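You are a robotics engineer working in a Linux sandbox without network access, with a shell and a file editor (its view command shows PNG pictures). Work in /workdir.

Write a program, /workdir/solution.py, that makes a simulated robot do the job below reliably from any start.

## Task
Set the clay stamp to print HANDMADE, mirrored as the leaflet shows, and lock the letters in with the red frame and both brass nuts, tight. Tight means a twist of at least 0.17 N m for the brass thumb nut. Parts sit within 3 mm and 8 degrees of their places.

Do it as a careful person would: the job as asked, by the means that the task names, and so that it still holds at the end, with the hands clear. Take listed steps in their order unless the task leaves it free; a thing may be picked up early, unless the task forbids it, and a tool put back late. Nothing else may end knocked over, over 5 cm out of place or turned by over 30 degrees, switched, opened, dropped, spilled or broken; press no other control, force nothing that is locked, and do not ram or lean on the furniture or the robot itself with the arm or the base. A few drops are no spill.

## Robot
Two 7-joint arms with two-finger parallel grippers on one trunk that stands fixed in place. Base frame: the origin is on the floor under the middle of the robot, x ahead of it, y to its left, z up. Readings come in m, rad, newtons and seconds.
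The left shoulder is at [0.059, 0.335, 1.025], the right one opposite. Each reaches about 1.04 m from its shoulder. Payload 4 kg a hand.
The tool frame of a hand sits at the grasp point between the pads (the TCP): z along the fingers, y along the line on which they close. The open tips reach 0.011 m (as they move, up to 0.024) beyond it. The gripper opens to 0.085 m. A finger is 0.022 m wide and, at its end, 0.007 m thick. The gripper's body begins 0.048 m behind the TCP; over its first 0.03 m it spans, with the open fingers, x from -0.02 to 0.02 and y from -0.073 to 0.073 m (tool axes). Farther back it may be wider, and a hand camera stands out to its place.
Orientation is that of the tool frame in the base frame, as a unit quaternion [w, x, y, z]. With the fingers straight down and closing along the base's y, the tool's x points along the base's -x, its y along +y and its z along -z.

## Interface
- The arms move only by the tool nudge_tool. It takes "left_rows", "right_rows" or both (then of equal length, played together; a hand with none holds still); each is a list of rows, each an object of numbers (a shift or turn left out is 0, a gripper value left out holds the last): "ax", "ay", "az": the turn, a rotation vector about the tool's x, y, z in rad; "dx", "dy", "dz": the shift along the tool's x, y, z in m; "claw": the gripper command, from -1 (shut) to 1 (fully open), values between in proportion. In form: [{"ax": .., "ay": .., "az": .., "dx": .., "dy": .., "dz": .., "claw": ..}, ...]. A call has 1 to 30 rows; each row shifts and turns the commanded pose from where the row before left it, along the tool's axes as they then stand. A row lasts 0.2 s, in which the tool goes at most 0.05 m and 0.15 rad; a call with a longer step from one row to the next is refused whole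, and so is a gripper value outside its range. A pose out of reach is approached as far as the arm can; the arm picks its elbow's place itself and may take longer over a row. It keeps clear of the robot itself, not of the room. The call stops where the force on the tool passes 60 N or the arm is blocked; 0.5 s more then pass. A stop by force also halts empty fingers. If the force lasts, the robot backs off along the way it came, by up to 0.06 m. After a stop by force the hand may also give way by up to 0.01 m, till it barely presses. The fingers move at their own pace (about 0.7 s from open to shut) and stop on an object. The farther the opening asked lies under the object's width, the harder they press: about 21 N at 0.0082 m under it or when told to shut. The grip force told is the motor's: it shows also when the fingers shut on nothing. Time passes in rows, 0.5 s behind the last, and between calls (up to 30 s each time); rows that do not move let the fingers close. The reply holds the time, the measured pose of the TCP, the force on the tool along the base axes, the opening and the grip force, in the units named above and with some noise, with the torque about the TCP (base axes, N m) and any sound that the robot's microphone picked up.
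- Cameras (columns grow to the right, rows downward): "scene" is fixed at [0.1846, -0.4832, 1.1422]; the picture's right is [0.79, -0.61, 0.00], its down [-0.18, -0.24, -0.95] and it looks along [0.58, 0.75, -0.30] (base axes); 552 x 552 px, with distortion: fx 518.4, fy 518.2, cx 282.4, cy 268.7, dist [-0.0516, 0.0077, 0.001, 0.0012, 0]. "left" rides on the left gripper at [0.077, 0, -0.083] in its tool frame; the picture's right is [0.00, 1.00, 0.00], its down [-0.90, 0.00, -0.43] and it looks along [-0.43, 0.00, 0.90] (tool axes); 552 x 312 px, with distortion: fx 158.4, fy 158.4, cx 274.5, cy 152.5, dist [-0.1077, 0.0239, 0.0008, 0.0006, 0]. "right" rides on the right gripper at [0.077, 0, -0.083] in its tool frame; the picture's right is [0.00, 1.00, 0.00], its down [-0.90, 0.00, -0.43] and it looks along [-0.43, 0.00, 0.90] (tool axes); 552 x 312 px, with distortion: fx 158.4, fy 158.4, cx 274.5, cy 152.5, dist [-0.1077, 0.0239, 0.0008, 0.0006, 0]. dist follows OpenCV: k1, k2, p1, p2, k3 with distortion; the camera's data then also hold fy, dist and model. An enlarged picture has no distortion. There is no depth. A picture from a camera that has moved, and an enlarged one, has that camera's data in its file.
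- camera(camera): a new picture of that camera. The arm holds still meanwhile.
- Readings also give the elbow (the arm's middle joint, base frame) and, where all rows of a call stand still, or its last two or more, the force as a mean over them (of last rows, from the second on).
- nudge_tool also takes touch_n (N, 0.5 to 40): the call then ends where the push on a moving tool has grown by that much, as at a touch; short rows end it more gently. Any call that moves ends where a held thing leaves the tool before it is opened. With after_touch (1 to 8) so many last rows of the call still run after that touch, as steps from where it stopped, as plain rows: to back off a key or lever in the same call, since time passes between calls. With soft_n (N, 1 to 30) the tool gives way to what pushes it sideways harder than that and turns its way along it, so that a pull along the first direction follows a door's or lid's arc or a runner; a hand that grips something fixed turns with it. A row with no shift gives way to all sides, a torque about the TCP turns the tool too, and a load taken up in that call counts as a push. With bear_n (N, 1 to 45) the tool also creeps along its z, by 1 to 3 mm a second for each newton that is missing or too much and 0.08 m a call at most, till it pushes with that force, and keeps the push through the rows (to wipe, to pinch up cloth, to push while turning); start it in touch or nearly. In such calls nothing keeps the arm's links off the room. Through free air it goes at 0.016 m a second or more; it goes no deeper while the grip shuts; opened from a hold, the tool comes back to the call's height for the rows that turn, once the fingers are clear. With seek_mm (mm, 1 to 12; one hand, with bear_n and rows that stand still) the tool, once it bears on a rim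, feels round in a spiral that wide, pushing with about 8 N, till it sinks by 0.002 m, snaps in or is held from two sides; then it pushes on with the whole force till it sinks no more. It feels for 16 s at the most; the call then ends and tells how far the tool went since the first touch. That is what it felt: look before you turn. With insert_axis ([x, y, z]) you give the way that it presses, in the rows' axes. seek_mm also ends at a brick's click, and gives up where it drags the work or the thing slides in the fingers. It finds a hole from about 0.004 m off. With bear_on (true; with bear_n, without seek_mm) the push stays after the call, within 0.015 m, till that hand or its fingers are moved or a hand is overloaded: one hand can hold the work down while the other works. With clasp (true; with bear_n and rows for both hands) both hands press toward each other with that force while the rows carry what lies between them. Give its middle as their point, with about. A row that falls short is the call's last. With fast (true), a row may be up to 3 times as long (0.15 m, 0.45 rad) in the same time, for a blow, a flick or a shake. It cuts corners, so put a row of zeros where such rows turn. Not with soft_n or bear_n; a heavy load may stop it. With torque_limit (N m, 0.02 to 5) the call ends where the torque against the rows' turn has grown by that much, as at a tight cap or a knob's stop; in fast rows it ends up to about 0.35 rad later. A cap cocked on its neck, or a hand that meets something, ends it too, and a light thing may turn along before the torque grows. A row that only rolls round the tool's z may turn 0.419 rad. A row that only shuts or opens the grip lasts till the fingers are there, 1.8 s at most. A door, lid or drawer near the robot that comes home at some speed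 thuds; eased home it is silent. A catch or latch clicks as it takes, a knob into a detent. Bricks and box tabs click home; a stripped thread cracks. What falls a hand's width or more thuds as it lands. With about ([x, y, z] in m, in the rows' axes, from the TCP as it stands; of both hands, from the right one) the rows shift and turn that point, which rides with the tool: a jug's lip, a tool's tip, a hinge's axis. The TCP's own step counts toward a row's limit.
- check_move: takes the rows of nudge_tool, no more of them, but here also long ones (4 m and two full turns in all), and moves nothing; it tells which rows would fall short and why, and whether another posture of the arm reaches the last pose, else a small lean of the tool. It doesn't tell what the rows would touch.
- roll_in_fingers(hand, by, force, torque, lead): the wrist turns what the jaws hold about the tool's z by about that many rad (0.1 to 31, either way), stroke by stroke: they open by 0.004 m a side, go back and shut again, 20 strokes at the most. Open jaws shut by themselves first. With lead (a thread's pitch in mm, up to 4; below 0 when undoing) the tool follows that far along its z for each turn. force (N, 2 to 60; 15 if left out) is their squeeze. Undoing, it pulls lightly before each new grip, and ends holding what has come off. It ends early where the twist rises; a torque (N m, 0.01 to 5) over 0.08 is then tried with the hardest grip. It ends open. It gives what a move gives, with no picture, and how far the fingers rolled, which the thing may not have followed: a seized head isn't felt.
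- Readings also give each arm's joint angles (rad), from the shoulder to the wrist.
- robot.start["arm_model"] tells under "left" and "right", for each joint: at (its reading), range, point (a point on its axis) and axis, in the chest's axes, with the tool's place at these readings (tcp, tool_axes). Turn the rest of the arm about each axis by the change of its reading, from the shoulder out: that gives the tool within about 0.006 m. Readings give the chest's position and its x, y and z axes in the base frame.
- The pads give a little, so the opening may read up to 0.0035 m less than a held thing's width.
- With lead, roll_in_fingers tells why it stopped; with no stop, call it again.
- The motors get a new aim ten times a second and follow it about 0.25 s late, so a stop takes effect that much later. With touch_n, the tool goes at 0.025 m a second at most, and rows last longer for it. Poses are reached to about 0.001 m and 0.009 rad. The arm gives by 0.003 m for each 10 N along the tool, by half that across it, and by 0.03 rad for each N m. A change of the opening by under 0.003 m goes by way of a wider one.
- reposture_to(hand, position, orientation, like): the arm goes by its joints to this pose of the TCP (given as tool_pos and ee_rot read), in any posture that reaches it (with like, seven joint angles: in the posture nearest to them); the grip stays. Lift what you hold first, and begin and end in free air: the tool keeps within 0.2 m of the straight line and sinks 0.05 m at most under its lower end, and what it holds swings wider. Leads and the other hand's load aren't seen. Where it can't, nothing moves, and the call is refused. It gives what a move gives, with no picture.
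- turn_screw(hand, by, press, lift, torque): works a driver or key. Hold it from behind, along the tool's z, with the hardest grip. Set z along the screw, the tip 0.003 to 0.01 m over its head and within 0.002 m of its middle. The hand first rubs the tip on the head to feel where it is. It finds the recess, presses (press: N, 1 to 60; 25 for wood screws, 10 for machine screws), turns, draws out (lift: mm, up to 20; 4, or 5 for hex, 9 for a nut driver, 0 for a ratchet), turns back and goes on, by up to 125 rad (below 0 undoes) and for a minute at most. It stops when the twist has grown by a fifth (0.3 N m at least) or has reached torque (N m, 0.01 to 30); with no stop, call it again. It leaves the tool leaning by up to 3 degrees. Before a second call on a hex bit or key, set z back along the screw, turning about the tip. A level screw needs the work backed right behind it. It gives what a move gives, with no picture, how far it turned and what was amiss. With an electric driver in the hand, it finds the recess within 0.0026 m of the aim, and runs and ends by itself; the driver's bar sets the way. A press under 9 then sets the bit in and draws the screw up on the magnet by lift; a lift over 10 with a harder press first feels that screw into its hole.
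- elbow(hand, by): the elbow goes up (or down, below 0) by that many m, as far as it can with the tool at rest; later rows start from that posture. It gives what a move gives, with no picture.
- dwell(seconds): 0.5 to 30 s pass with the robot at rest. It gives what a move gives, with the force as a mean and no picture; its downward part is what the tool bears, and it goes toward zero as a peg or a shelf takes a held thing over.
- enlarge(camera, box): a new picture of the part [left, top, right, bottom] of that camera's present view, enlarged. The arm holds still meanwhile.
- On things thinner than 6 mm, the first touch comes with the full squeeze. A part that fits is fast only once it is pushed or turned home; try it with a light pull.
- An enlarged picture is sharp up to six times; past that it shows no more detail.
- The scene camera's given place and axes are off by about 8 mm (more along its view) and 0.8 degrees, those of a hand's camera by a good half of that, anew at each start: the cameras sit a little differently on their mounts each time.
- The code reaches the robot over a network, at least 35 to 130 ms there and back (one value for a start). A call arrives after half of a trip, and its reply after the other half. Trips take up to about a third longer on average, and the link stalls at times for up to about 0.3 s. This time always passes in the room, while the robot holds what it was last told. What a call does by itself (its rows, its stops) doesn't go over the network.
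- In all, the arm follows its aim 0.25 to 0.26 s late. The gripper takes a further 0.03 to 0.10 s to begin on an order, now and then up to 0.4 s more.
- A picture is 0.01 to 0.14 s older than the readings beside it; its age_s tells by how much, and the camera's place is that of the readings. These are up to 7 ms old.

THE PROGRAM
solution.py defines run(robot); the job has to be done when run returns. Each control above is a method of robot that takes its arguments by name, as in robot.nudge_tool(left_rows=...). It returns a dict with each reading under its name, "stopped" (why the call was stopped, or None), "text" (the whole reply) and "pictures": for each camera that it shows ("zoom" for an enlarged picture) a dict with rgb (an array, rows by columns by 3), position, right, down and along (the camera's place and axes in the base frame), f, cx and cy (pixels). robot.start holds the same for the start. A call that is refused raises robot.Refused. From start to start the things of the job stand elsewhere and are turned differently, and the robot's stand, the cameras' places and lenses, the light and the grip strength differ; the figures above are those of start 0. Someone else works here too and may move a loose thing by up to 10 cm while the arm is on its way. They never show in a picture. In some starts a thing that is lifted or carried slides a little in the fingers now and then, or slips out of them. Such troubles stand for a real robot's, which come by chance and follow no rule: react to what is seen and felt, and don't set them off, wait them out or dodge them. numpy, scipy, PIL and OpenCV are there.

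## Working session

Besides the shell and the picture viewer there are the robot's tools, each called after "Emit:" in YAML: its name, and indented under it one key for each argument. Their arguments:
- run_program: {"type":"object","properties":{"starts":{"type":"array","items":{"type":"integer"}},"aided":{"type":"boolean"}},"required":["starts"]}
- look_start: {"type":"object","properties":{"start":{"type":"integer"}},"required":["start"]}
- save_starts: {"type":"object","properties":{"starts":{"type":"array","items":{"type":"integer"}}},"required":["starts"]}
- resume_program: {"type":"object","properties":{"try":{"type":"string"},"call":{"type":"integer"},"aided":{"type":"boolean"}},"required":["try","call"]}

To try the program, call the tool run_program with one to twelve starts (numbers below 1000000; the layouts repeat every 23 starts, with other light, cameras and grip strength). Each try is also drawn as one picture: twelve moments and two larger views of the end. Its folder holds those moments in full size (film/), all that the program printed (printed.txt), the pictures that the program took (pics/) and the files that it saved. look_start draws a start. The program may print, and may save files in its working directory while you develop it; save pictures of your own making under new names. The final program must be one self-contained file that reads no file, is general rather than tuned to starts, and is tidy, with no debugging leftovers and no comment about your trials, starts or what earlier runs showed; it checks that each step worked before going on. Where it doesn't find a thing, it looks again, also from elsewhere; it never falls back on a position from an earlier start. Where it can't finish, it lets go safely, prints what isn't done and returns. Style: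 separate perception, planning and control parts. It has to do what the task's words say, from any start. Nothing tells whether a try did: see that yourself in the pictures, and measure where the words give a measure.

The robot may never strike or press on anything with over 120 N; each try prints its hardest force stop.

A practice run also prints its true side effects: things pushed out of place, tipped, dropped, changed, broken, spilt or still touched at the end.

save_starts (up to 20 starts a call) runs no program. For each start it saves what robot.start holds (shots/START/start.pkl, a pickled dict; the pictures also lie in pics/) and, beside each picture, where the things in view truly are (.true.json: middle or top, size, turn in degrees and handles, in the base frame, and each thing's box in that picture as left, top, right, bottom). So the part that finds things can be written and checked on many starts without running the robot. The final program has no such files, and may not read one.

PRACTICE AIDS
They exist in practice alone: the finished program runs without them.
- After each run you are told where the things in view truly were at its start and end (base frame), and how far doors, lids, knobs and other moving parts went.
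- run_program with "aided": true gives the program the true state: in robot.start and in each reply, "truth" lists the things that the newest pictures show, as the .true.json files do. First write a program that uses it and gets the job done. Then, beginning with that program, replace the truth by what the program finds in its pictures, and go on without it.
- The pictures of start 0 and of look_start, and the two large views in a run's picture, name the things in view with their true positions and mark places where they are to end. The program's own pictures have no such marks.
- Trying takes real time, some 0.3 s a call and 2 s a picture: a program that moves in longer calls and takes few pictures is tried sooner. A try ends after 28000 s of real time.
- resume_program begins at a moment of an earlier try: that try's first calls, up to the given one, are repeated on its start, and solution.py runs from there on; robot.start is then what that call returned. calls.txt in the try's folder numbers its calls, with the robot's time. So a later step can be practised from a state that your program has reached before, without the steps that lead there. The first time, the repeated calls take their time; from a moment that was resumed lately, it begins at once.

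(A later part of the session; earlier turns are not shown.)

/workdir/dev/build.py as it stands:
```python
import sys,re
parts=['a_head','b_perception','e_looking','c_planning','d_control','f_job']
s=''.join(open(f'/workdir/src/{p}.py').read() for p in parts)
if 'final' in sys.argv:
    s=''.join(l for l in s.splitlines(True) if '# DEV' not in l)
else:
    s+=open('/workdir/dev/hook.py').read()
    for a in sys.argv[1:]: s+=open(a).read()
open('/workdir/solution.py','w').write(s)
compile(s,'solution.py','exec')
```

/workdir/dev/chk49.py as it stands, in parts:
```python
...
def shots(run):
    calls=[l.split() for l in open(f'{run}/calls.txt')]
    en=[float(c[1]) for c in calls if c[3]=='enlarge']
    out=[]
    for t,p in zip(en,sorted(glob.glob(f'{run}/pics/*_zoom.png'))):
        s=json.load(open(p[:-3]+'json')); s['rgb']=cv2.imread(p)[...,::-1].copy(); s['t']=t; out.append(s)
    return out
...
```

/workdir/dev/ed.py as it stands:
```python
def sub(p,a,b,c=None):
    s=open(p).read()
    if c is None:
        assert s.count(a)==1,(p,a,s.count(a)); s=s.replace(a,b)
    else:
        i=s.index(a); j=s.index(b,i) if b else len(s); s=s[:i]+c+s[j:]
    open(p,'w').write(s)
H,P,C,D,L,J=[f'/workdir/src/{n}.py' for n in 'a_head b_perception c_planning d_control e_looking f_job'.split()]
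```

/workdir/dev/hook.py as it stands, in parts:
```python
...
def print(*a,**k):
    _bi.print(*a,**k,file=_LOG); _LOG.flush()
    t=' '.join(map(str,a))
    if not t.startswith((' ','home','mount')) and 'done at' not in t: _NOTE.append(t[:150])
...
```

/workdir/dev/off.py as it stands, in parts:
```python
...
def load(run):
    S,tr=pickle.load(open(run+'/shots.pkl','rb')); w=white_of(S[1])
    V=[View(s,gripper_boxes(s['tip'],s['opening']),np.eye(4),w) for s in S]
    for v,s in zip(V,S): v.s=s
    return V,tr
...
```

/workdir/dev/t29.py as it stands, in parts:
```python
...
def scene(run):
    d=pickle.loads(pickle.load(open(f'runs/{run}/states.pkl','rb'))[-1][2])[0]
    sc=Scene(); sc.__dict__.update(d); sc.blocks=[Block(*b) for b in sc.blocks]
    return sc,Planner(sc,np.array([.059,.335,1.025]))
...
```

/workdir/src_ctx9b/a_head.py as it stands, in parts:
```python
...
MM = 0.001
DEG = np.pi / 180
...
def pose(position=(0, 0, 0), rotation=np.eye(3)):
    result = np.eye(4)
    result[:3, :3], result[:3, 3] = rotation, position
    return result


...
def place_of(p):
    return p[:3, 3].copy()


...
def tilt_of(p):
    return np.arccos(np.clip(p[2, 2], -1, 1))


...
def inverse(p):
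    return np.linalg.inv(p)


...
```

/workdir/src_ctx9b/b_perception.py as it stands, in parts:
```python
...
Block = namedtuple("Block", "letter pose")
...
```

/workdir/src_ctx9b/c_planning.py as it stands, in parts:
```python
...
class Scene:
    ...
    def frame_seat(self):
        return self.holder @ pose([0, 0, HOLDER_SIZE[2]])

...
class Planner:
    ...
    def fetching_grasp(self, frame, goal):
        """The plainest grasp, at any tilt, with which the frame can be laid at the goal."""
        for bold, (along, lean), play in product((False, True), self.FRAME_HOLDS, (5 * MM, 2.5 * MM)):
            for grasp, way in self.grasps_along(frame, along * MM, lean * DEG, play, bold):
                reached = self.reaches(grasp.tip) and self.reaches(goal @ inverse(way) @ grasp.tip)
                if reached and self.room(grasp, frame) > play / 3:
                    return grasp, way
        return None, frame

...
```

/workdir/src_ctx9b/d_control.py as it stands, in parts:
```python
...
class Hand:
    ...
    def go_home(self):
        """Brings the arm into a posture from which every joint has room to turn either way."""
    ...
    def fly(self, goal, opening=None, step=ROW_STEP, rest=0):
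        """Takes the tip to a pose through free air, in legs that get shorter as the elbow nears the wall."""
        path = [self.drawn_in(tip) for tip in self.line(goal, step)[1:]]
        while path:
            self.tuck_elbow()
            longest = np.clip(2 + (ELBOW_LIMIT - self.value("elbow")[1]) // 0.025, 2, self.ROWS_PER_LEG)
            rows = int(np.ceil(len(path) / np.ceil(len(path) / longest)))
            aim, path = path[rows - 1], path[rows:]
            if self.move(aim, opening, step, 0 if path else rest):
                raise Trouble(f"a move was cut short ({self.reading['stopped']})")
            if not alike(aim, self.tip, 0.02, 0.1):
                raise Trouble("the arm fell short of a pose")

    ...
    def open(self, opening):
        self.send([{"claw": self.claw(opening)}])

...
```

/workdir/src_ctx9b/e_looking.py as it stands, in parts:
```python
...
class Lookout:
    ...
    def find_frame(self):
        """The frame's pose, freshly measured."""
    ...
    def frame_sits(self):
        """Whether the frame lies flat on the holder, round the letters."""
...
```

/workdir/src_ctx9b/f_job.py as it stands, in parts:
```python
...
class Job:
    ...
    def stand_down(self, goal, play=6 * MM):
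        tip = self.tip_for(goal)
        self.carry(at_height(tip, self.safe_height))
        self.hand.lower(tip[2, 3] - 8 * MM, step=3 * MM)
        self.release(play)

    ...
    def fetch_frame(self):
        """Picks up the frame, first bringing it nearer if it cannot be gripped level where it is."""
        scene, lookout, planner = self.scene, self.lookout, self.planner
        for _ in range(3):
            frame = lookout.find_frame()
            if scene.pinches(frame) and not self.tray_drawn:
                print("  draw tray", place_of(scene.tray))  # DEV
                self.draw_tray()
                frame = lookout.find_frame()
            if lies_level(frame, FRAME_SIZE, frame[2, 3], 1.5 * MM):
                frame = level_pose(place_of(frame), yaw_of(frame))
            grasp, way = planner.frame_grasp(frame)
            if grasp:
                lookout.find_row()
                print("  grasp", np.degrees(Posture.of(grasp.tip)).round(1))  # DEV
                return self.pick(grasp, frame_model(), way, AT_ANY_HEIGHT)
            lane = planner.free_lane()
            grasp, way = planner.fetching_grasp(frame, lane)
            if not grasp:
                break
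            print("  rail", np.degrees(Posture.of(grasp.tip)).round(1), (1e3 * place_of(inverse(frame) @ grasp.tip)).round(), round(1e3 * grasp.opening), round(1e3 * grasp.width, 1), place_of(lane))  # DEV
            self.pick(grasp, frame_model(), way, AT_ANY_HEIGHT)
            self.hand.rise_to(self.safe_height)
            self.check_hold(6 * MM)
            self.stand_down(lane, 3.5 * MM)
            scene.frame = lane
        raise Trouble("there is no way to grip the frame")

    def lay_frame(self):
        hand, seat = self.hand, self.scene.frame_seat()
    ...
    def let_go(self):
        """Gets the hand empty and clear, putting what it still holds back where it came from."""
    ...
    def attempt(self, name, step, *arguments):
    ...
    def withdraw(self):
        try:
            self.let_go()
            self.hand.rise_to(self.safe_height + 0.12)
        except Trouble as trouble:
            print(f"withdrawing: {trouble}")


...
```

```bash
cd /workdir; for a in "100 4" "108 4" "106 2" "103 1" "105 4"; do set -- $a; echo "=== $1"; sed -n "/^#$2/,/^recover$2: done/p" runs/047_start$1/log.txt | grep -E "rail|creep|recover|draw|slide|tuck \[[0-9. ]*0\.[56][0-9]* +1" | cut -c1-110 | sed 's/\[0\.5[0-9]\{6,\}.*//' | head -24; done
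```

```text
=== 100
  rail [-84.5   0.1   4.6] [  0. -16.   3.] 20 11.3 
recover4: the fingers met something on the way down
  rail [95.4  0.1 -6.5] [ -0. -15.   3.] 20 11.3 
  creep 4.0 -1.4 [-1.8 -0.4  1.4] True
recover4: the fingers did not close on the part
  rail [-84.6  -0.    6.7] [ 35. -15.   3.] 20 11.3 
  creep 4.0 -1.3 [-1.9  0.1 -0.1] True
recover4: the fingers did not close on the part
  rail [95.5 -0.2 -5.3] [-35. -15.   3.] 20 11.3 
  creep 4.0 -2.1 [-2.7 -0.1  1.2] True
recover4: the fingers did not close on the part
  rail [95.5 -0.1 -4.6] [ 35. -16.   3.] 20 11.3 
  creep 3.8 -0.1 [-0.2 -0.5 -0.3] True
recover4: the fingers did not close on the part
  rail [-84.6   0.1   6. ] [-35. -15.   3.] 20 11.3 
recover4: the fingers met something on the way down
=== 108
  draw tray [0.6118139  0.07751018 0.73971594]
  rail [-92.3  -0.2   4.6] [ -0. -16.   2.] 20 11.3 
  creep 2.9 0.3 [-1.7  0.7  0.8] True
recover4: the fingers did not close on the part
  rail [88.3 -0.1 -5.5] [  0. -16.   2.] 20 11.3 
recover4: the fingers met something on the way down
  rail [-91.7   0.1   2.7] [ 35. -16.   2.] 20 11.3 
recover4: the fingers met something on the way down
  rail [89.1 -0.5 -4.9] [-35. -16.   2.] 20 11.3 
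  creep 3.2 0.6 [0.6 0.1 0. ] True
recover4: the fingers did not close on the part
  rail [88.1 -0.  -4.8] [ 35. -16.   2.] 20 11.3 
recover4: the fingers met something on the way down
  rail [-91.9  -0.1   5.9] [-35. -16.   2.] 20 11.3 
recover4: the fingers met something on the way down
=== 106
  rail [-93.1  -0.2   5.1] [ -0. -16.   2.] 20 11.3 
recover2: the fingers met something on the way down
  rail [87.   0.2 -6. ] [ -0. -15.   3.] 20 11.3 
recover2: the fingers met something on the way down
  rail [86.9  0.1 -5.3] [-35. -15.   3.] 20 11.3 
recover2: the fingers met something on the way down
  rail [-93.2  -0.1   2.6] [ 35. -16.   2.] 20 11.3 
  creep 3.2 1.7 [-0.4 -0.4  0.1] True
  slide [-0.12  0.21 -0.2 ] 2.7 0.91 0.0113
  slide [ 0.03  0.06 -0.22] -1.6 0.92 0.0113
  slide [ 0.05  0.09 -0.15] -3.6 0.99 0.0418
recover2: done at 1034 s
=== 103
  draw tray [0.60523272 0.01506723 0.73944974]
  rail [-96.6  -0.    4.4] [ -0. -16.   2.] 20 11.3 [ 0.54075614 -0.01954222  0.75044974]
  creep 2.5 -0.6 [-1.5 -0.4 -0.5] True
recover1: the fingers did not close on the part
  rail [83.8 -0.2 -4.9] [  0. -16.   2.] 20 11.3 [ 0.54075614 -0.01954222  0.75044974]
recover1: the fingers met something on the way down
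  rail [-96.2   0.1   5.7] [ 35. -16.   2.] 20 11.3 [ 0.54075614 -0.01954222  0.75044974]
recover1: the fingers met something on the way down
  rail [83.8 -0.1 -4.1] [-35. -16.   2.] 15 11.3 [ 0.54075614 -0.01954222  0.75044974]
  creep 2.7 1.5 [-0.6 -0.3  1.2] True
  slide [ 0.11  0.14 -0.31] -0.7 0.95 0.0114
  slide [-0.02 -0.21  0.1 ] 0.5 0.98 0.0114
  slide [-0.68  0.12 -0.7 ] -1.7 0.97 0.042
recover1: done at 806 s
=== 105
  rail [-92.5  -0.3   3.8] [ -0. -16.   2.] 20 11.3 
  creep 3.3 0.2 [-0.3 -0.2  0.8] True
  slide [0.   0.62 0.21] 1.5 0.86 0.0112
  slide [-0.39 -0.12 -1.14] -0.8 0.78 0.0105
  slide [-0.13  0.05 -0.73] 0.2 1.0 0.0421
recover4: done at 1200 s
```

```bash
cd /workdir && python3 - <<'EOF'
import glob,re
for f in sorted(glob.glob('runs/047*/log.txt')):
    L=open(f).read().split('\n')
    for i,l in enumerate(L):
        if l.startswith('   tuck'):
            v=[float(x) for x in re.findall(r'-?\d+\.\d*',l)[:7]]
            if v[1]>.495:
                prev=next((x for x in L[i-1::-1] if not x.startswith('   tuck')),'')
                print(f.split('/')[1],v,'|',prev[:60])
EOF
sed -n '/^#1/,/^#2/p' runs/047_start108/log.txt | cut -c1-120
```

```text
047_start105 [0.3386, 0.4999, 1.2885, 0.3207, 0.3451, 1.356, 1287.6] |    [171 look_along 1280.8]
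047_start106 [0.3459, 0.5015, 1.2802, 0.3477, 0.383, 1.3288, 41.3] |    [6 calibrate 38.7]
047_start106 [0.3007, 0.5362, 1.3045, 0.2886, 0.347, 1.3776, 1355.7] |    [174 look_along 1348.7]
047_start110 [0.3387, 0.51, 1.2836, 0.325, 0.3555, 1.3498, 1167.0] |    [164 look_along 1160.4]
#1 [0.717, 0.113, 0.77] yaw -83.0 tilt 51 
home [ 0.171  0.08   0.033  1.684 -0.003  1.374  1.436] 578.7 None
   [80 inspect_frame 583.5]
   [81 inspect_frame 585.2]
  frame [0.7412 0.1182 0.7709] [ -7.57   7.09 -82.96] 9.48 0.33 193
   [82 wide_view 592.8]
   [83 wide_view 598.6]
   [84 wide_view 605.1]
   [85 inspect_frame 608.5]
   [86 inspect_frame 610.2]
  frame [0.719  0.1124 0.7675] [ 41.79 -37.96 -76.63] 51.95 0.95 576
  rail [-82.4   1.   47.4] [ 0. 16. -1.] 20 10.5 [0.56303788 0.04221288 0.75071594]
   [87 measure_held 621.0]
  slide [-0.32  0.15  1.12] -12.7 1.0 0.0099
   [88 measure_held 622.6]
  slide [-0.06 -0.09 -0.2 ] 1.0 0.98 0.0099
   tuck [0.2675 0.0439 1.254 ] [0.3105 0.1206 1.2901] 627.3 None
   [89 inspect_frame 641.8]
   [90 inspect_frame 643.5]
  frame [0.564  0.0433 0.7508] [ 0.67  0.38 -5.57] 0.77 1.0 542
recover1: the arm fell short of a pose
home [ 0.126  0.082 -0.016  1.684 -0.002  1.374  1.433] 663.7 None
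   [91 inspect_frame 668.7]
   [92 inspect_frame 670.2]
  frame [0.7543 0.1367 0.7527] [ 20.72 -15.73 -90.79] 23.33 0.01 9
   [93 wide_view 677.2]
   [94 wide_view 682.8]
   [95 wide_view 688.9]
   [96 inspect_frame 691.8]
   [97 inspect_frame 693.3]
  frame [0.5635 0.0433 0.7508] [ 0.52  0.15 -5.59] 0.54 1.0 541
   [98 measure_row 699.8]
   [99 measure_row 703.5]
  row 0.86 0.86 211 [ 0.   -0.12  0.  ] -3.2
  grasp [-5.6  0.   0. ]
   [100 measure_held 715.5]
  slide [-0.04  0.18 -0.61] 0.3 0.98 0.0418
recover1: done at 725 s
   [101 inspect_frame 726.5]
   [102 inspect_frame 728.0]
  frame [0.5635 0.0413 0.7511] [ 0.16  0.39 -5.62] 0.42 1.0 537
   [103 measure_row 734.5]
   [104 measure_row 738.5]
  row 0.84 0.89 218 [ 0.   -0.16  0.  ] -4.3
  grasp [-5.6  0.   0. ]
   [105 measure_held 753.3]
  slide [-0.17  0.26 -0.75] -4.8 0.99 0.042
   [106 wide_view 766.9]
#2 [0.686, 0.093, 0.755] yaw -75.0 tilt 2 
```

```bash
cd /workdir && sed -n '/^letter 3.*done/,/^letter 4.*done/p' runs/047_start111/log.txt | cut -c1-110 | head -14; python3 - <<'EOF'
exec(open('dev/ed.py').read())
sub(C,'''        for bold, (along, lean), play in product((False, True), self.FRAME_HOLDS, (5 * MM, 2.5 * MM)):
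''','''        plays = (5 * MM, 2.5 * MM) if tilt_of(frame) < 15 * DEG else (2.5 * MM,)
        for bold, (along, lean), play in product((False, True), self.FRAME_HOLDS, plays):
''')
sub(D,"// 0.025, 2, self.ROWS_PER_LEG)","// 0.04, 2, self.ROWS_PER_LEG)")
sub(J,'''            scene.frame = lane
        raise''','''            scene.frame = lane
            if self.mishap:
                self.hand.go_home()
        raise''')
EOF
cat > dev/lean.py <<'EOF'
scene.spares=[Block(b.letter,inverse(scene.tray)@b.pose) if b.pose[2,3]>.5 else b for b in scene.spares]
job.let_go(); hand.go_home(); lookout.frame_sits(); job.mishap=True; Job.ATTEMPTS=5
def fetch(again): job.fetch_frame()
for i,(a,b) in enumerate([(0,-30),(10,-29),(-12,-31),(5,-28),(-5,-32)]):
    if not job.attempt(f'fetch{i}',fetch): break
    job.stand_down(scene.frame_seat()@pose([a*MM,(b-2.5)*MM,0]),5*MM); hand.go_home()
    scene.frame=scene.frame_seat()@pose([a*MM,b*MM,-4*MM]); f=lookout.find_frame(); print(f'#{i}',round(tilt_of(f)/DEG),(1e3*place_of(inverse(scene.holder)@f)).round())
ok=job.attempt('frame',job.fit_frame); print('OK' if ok else 'FAILED'); job.attempt('tidy',job.tidy_up); job.withdraw()
EOF
python3 dev/res.py 042_start101 recover4 dev/lean.py
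```

```text
letter 3 (N): done at 199 s
   tuck [0.2122 0.0085 1.2471] [0.2677 0.0925 1.3032] 207.6 None
   [30 inspect_block 212.6]
letter 4 (D): the fingers did not close on the part
home [ 0.237  0.082  0.103  1.684 -0.009  1.375  1.438] 239.0 None
   [31 wide_view 244.0]
   [32 look_along 249.7]
   [33 look_along 251.8]
   [34 wide_view 254.0]
   [35 look_along 256.7]
   [36 look_along 259.0]
   [37 letter_sits 264.5]
  holder [-0.2  0.2] 0.88 136
  sits [0.88 4.07] 0.6 0.47
call 669 of 751 ('recover4', 953.7)
```

Emit:
resume_program:
  try: "042_start101"
  call: 669

```text
start 101: the program ran to its end; ended at 1287 s after 217 calls; force stops 0; side effects: none; picture: runs/048_start101/film.png
truly, at the start (base frame, m): type holder middle [0.751, 0.113, 0.755], turned -82.0 degrees; letter h block middle [0.57, 0.107, 0.76], turned -85.0 degrees; letter a block middle [0.568, 0.157, 0.76], turned -92.0 degrees; letter n block middle [0.626, 0.209, 0.76], turned -86.0 degrees; letter d block middle [0.574, 0.007, 0.76], turned 96.0 degrees; letter m block middle [0.632, 0.059, 0.76], turned -90.0 degrees; letter a block middle [0.634, 0.009, 0.76], turned -83.0 degrees; letter d block middle [0.628, 0.159, 0.76], turned 89.0 degrees; letter e block middle [0.572, 0.057, 0.76], turned -91.0 degrees; clamp frame middle [0.854, 0.105, 0.756], turned -82.0 degrees; brass thumb nut middle [0.65, 0.291, 0.746], turned -103.0 degrees; brass thumb nut middle [0.72, -0.122, 0.746], turned -68.0 degrees; letter t block middle [0.567, 0.207, 0.76], turned -93.0 degrees; brush carton middle [0.64, -0.218, 0.749], turned -2.0 degrees; letter k block middle [0.63, 0.109, 0.76], turned -84.0 degrees; type tray middle [0.6, 0.108, 0.745], turned -88.0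 degrees
truly, at the end (base frame, m): type holder middle [0.751, 0.113, 0.755], turned -82.0 degrees; letter h block middle [0.761, 0.047, 0.763], turned -81.0 degrees; letter a block middle [0.747, 0.141, 0.763], turned -82.0 degrees; letter n block middle [0.755, 0.084, 0.763], turned -82.0 degrees; letter d block middle [0.753, 0.104, 0.763], turned -81.0 degrees; letter m block middle [0.75, 0.122, 0.763], turned -81.0 degrees; letter a block middle [0.758, 0.066, 0.763], turned -81.0 degrees; letter d block middle [0.744, 0.16, 0.763], turned -82.0 degrees; letter e block middle [0.741, 0.179, 0.763], turned -82.0 degrees; clamp frame middle [0.59, 0.074, 0.753], turned -18.0 degrees; brass thumb nut middle [0.65, 0.291, 0.746], turned -103.0 degrees; brass thumb nut middle [0.72, -0.122, 0.746], turned -68.0 degrees; letter k block middle [0.61, 0.108, 0.76], turned -84.0 degrees; type tray middle [0.581, 0.107, 0.745], turned -88.0 degrees; letter t block middle [0.548, 0.206, 0.76], turned -93.0 degrees; frame rest middle [0.864, 0.106, 0.747], turned -89.0 degrees
#0 29 [  1. -31.   9.] | #1 29 [ 11. -31.   9.] | Traceback (most recent call last):
  File "solution.py", line 2180, in run
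    try: _main(robot)
         ~~~~~^^^^^^^
  File "solution.py", line 2198 | (f"a move was cut short ({self.reading['stopped']})")
<run_path>.Trouble: a move was cut short (stopped in row 4 (left hand): the held thing left the tool; the commanded pose is now the measured one)
 elbow 0.4166
```

```bash
cd /workdir; grep -E "rail|creep|fetch|draw|^#" runs/048_start101/log.txt | cut -c1-80; python3 - <<'EOF'
import pickle
S=pickle.load(open('runs/047_start111/shots.pkl','rb'))
for i in (30,31,34,35):
    t=S[i].get('truth') or []; t=t if isinstance(t,list) else t.get('things')
    print(i,S[i]['t'],[(x['centre'],x['yaw']) for x in t if x['name']=='letter d block'])
s=open('dev/lean.py').read()
s=s.replace("    job.stand_down(scene.frame_seat()@pose([a*MM,(b-2.5)*MM,0]),5*MM); hand.go_home()\n","    try: job.stand_down(scene.frame_seat()@pose([a*MM,(b-2.5)*MM,0]),5*MM)\n    except Trouble: print('setup slip'); job.let_go()\n    hand.go_home()\n")
s=s.replace("[(0,-30),(10,-29),(-12,-31),(5,-28),(-5,-32)]","[(-12,-27),(5,-33),(-5,-28),(8,-35),(0,-26)]")
open('dev/lean.py','w').write(s)
EOF
python3 dev/res.py 042_start101 recover4 dev/lean.py
```

```text
  draw tray [0.59948199 0.10875616 0.73988631]
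  rail [-84.3   0.    0. ] [  0. -16.   2.] 20 10.1 [0.53665986 0.06612739 0.750
  creep 3.5 1.5 [-0.1 -0.8  1.2] True
fetch0: done at 1080 s
#0 29 [  1. -31.   9.]
  rail [-81.4  -0.5   0.8] [ -0. -16.   2.] 15 11.3 [0.53665986 0.06612739 0.750
  creep 2.8 1.9 [-0.9 -0.6  1.5] False
fetch1: done at 1180 s
#1 29 [ 11. -31.   9.]
  rail [-81.6  -0.3   0.9] [ -0. -16.   2.] 15 11.3 [0.53665986 0.06612739 0.750
  creep 2.8 1.8 [0.6 0.4 1.2] False
fetch2: done at 1283 s
30 212.6 [([0.563, 0.026, 0.76], 93.0), ([0.627, 0.175, 0.76], 86.0)]
31 244.0 [([0.621, 0.035, 0.76], 92.0), ([0.627, 0.175, 0.76], 86.0)]
34 254.0 [([0.621, 0.035, 0.76], 92.0), ([0.627, 0.175, 0.76], 86.0)]
35 256.7 [([0.621, 0.035, 0.76], 92.0), ([0.627, 0.175, 0.76], 86.0)]
call 669 of 751 ('recover4', 953.7)
```

Emit:
resume_program:
  try: "042_start101"
  call: 669

```text
start 101: the program ran to its end; ended at 1737 s after 488 calls; force stops 0; side effects: none; picture: runs/049_start101/film.png
truly, at the start (base frame, m): type holder middle [0.751, 0.113, 0.755], turned -82.0 degrees; letter h block middle [0.57, 0.107, 0.76], turned -85.0 degrees; letter a block middle [0.568, 0.157, 0.76], turned -92.0 degrees; letter n block middle [0.626, 0.209, 0.76], turned -86.0 degrees; letter d block middle [0.574, 0.007, 0.76], turned 96.0 degrees; letter m block middle [0.632, 0.059, 0.76], turned -90.0 degrees; letter a block middle [0.634, 0.009, 0.76], turned -83.0 degrees; letter d block middle [0.628, 0.159, 0.76], turned 89.0 degrees; letter e block middle [0.572, 0.057, 0.76], turned -91.0 degrees; clamp frame middle [0.854, 0.105, 0.756], turned -82.0 degrees; brass thumb nut middle [0.65, 0.291, 0.746], turned -103.0 degrees; brass thumb nut middle [0.72, -0.122, 0.746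], turned -68.0 degrees; letter t block middle [0.567, 0.207, 0.76], turned -93.0 degrees; brush carton middle [0.64, -0.218, 0.749], turned -2.0 degrees; letter k block middle [0.63, 0.109, 0.76], turned -84.0 degrees; type tray middle [0.6, 0.108, 0.745], turned -88.0 degrees
truly, at the end (base frame, m): type holder middle [0.751, 0.113, 0.755], turned -82.0 degrees; letter h block middle [0.761, 0.047, 0.763], turned -82.0 degrees; letter a block middle [0.747, 0.141, 0.763], turned -82.0 degrees; letter n block middle [0.756, 0.085, 0.763], turned -81.0 degrees; letter d block middle [0.753, 0.104, 0.763], turned -82.0 degrees; letter m block middle [0.75, 0.122, 0.763], turned -82.0 degrees; letter a block middle [0.758, 0.066, 0.763], turned -82.0 degrees; letter d block middle [0.744, 0.16, 0.763], turned -82.0 degrees; letter e block middle [0.742, 0.179, 0.763], turned -82.0 degrees; clamp frame middle [0.751, 0.113, 0.756], turned -82.0 degrees; brass thumb nut middle [0.65, 0.291, 0.746], turned -103.0 degrees; brass thumb nut middle [0.72, -0.122, 0.746], turned -68.0 degrees; letter k block middle [0.611, 0.107, 0.76], turned -84.0 degrees; type tray middle [0.581, 0.107, 0.745], turned -88.0 degrees; letter t block middle [0.548, 0.206, 0.76], turned -94.0 degrees; frame rest middle [0.864, 0.106, 0.747], turned -89.0 degrees
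#0 29 [-10. -30.   9.] | #1 29 [  5. -33.   8.] | #2 31 [ -4. -28.  10.] | fetch3: a move was cut short (stopped in row 2 (left hand): the held thing left the tool; the commanded pose is now the measured one) | #3 27 [  8. -37.   7.] | #4 28 [  1. -31.   9.] | OK elbow 0.4549
```

```bash
cd /workdir && cp -r src src_ctx9c && python3 dev/build.py final && python3 -m py_compile solution.py && cp solution.py final_b.py && md5sum solution.py && echo "DEV: $(grep -c 'DEV\|STOP_AT\|truth\|_SHOTS\|open(.*[\x27"]\|pickle' solution.py)" && awk 'length>120' solution.py | wc -l && grep -n "print(" solution.py && (python3 -m pyflakes solution.py 2>/dev/null; true) && diff final_a.py solution.py | grep '^>' | cut -c3- | head -150
```

```text
b4ea2aa99ec591bc17fd11502d41d4e8  solution.py
DEV: 4
0
2001:                print(f"the nut bears a twist of {max(borne):.2f} N m")
2076:                print(f"{name}: done at {self.hand.reading['time_s']:.0f} s")
2079:                print(f"{name}: {trouble}")
2093:            print(f"withdrawing: {trouble}")
2102:    print("Not done: " + ", ".join(step[0] for step in steps) if steps else "The stamp is set and locked.")
    LOWEST_TIP = 50 * MM
        tip = at_height(tip, max(tip[2, 3], self.scene.table + self.LOWEST_TIP))
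        scene.spares = [Block(b.letter, inverse(scene.tray) @ b.pose) for b in scene.blocks if b.letter not in WORD]
                fine = refine(views, frame_model(), rough, ANYHOW, 2 * MM)
                if fine.count > fit.count and self.scene.could_hold(fine.pose):
                    fit = fine
        if scene.frame is None or not lies_level(scene.frame, FRAME_SIZE, seat[2, 3], 2.5 * MM):
        self.blocks, self.spares, self.nuts, self.failed_tips = [], [], [], []
    def height_of(self, frame):
        return slab_points(frame, FRAME_SIZE)[:, 2].min() - self.table

    def could_hold(self, frame):
        """Whether the frame could be lying at such a pose."""
        return tilt_of(frame) < 70 * DEG and -4 * MM < self.height_of(frame) < 45 * MM

    def pinches(self, frame):
        """Whether the frame lies on the table so close along the tray that no finger fits between them."""
        beside = inverse(self.tray) @ frame
        gap = beside[1, 3] - (TRAY_SIZE[1] + FRAME_SIZE[1]) / 2
        return self.height_of(frame) < 3 * MM and abs(gap) < 13 * MM and abs(wrap(yaw_of(beside), np.pi)) < 10 * DEG

def lies_level(p, size, height, tolerance):
    return np.abs(slab_points(p, size)[:, 2] - height).max() < tolerance


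Grasp = namedtuple("Grasp", "tip opening width creep", defaults=(0.0,))
    # Where to take the frame, best first: mm from its middle, and the lean in degrees.
    FRAME_HOLDS = [(0, 0), (35, 0), (-35, 0), (0, 20), (0, 35), (60, 0), (-60, 0), (35, 20), (-35, 20),
                   (94, 0), (-94, 0), (120, 0), (-120, 0), (60, 20), (-60, 20), (120, 20), (-120, 20)]
    def grasps_along(self, frame, along, lean, play, bold):
        """Grasps at a place along the frame, the squarest and deepest first: on one rail or, past the
        window, right across. Where the table is in the way, they start above it and creep down;
        bold ones always do, and they may roll further."""
        rail = (FRAME_SIZE[1] - WINDOW_SIZE[1]) / 2
        span = rail if abs(along) < WINDOW_SIZE[0] / 2 else FRAME_SIZE[1]
        options, ways = [], (frame, frame @ level_pose([0, 0, 0], np.pi))
        for roll, way, side, inward in product(np.arange(0, 62 if bold else 46, 1.5) * DEG, ways, (1, -1), (1, -1)):
            place = [along, side * (span - FRAME_SIZE[1]) / 2, FRAME_SIZE[2] / 2 + FINGER_HALF_WIDTH * np.sin(lean)]
            width, slant, _ = turn(z=roll) @ [span, -FRAME_SIZE[2], 0]
            depth = 3.5 * MM + max(slant, 0) / 2
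            tip = way @ Posture(0, lean, inward * side * roll).at(place) @ pose([0, 0, depth])
            fingers = apply(tip, gripper_points(span + 2 * play))
            creep = max(self.scene.table + 2 * MM - fingers[:, 2].min(), 4 * MM if bold else 0)
            other_rail = (way @ pose([0, -place[1], 0]), np.array([WINDOW_SIZE[0], rail, FRAME_SIZE[2]]))
            if creep < 5 * MM and (span > rail or clearance(fingers, [other_rail]) > play / 3):
                grasp = Grasp(raised(tip, creep), span + 2 * play, width, creep)
                options.append((roll + 10 * DEG * max(creep / MM - 2.5, 0), grasp, way))
        return [option[1:] for option in sorted(options, key=lambda option: option[0])]

    def fetching_grasp(self, frame, goal):
        """The plainest grasp, at any tilt, with which the frame can be laid at the goal."""
        plays = (5 * MM, 2.5 * MM) if tilt_of(frame) < 15 * DEG else (2.5 * MM,)
        for bold, (along, lean), play in product((False, True), self.FRAME_HOLDS, plays):
            for grasp, way in self.grasps_along(frame, along * MM, lean * DEG, play, bold):
                reached = self.reaches(grasp.tip) and self.reaches(goal @ inverse(way) @ grasp.tip)
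                if reached and self.room(grasp, frame) > play / 3:
                    return grasp, way
    def tray_hook(self):
        """A pose for the shut fingers inside the tray's near rim, clear of the blocks."""
        inside = [RIM_WIDTH + 13 * MM - TRAY_SIZE[1] / 2, TRAY_FLOOR + 2.5 * MM]
        hooks = [self.scene.tray @ Posture(0).at([along * MM, *inside]) for along in (0, 25, -25, 50, -50)]
        return max(hooks, key=lambda hook: min(self.room(Grasp(hook, 0.0, 0.0), None), 2 * MM))

        """Takes the tip to a pose through free air, in legs that get shorter as the elbow nears the wall."""
        path = [self.drawn_in(tip) for tip in self.line(goal, step)[1:]]
        while path:
            longest = np.clip(2 + (ELBOW_LIMIT - self.value("elbow")[1]) // 0.04, 2, self.ROWS_PER_LEG)
            rows = int(np.ceil(len(path) / np.ceil(len(path) / longest)))
            aim, path = path[rows - 1], path[rows:]
            if self.move(aim, opening, step, 0 if path else rest):
        self.load, self.mishap, self.tray_drawn = None, False, False
        if grasp.creep:
            hand.lower(grasp.tip[2, 3] - grasp.creep, step=MM, touch=2)
    def move_block(self, block, goal):
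    def set_aside(self, block):
        """Stands a block on a free spot of the tray, turned as it will be needed."""
        self.move_block(block, self.planner.free_spots(place_of(block.pose))[0])

    def draw_tray(self):
        """Pulls the tray by its rim a little way from the holder."""
        hand, hook = self.hand, self.planner.tray_hook()
        nearer = -self.scene.tray[:3, 1]
        travel(hand, at_height(hook, self.safe_height), self.safe_height, opening=0.0)
        if hand.move(hook, step=5 * MM, touch_n=4):
            raise Trouble("the fingers met something on the way down")
        self.tray_drawn = True
        hand.shift(25 * MM * nearer, step=3 * MM, touch_n=10)
        hand.shift(-4 * MM * nearer)
        hand.rise_to(self.safe_height)
        self.lookout.survey_tray()

            if scene.pinches(frame) and not self.tray_drawn:
                self.draw_tray()
                frame = lookout.find_frame()
            if lies_level(frame, FRAME_SIZE, frame[2, 3], 1.5 * MM):
            grasp, way = planner.fetching_grasp(frame, lane)
            self.hand.rise_to(self.safe_height)
            self.check_hold(6 * MM)
            if self.mishap:
                self.hand.go_home()
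    def tidy_up(self, again):
        """Puts spare blocks that a fallen part has upset back as they stood on the tray."""
        if not self.mishap:
            return
        self.lookout.survey_tray()
        self.stand_up_blocks()
        for letter, on_tray in self.scene.spares:
            block, place = self.lookout.find_block(letter), self.scene.tray @ on_tray
            if not alike(block.pose, place, 0.02, 20 * DEG):
                self.move_block(block, place)
                if self.lookout.inspect_block(Block(letter, place)) is None:
                    raise Trouble(f"the spare letter {letter} is not back in its place")

                self.mishap |= self.load is not None
        return [("survey", self.prepare), *letters, ("frame", self.fit_frame), *nuts, ("tidying", self.tidy_up)]
```

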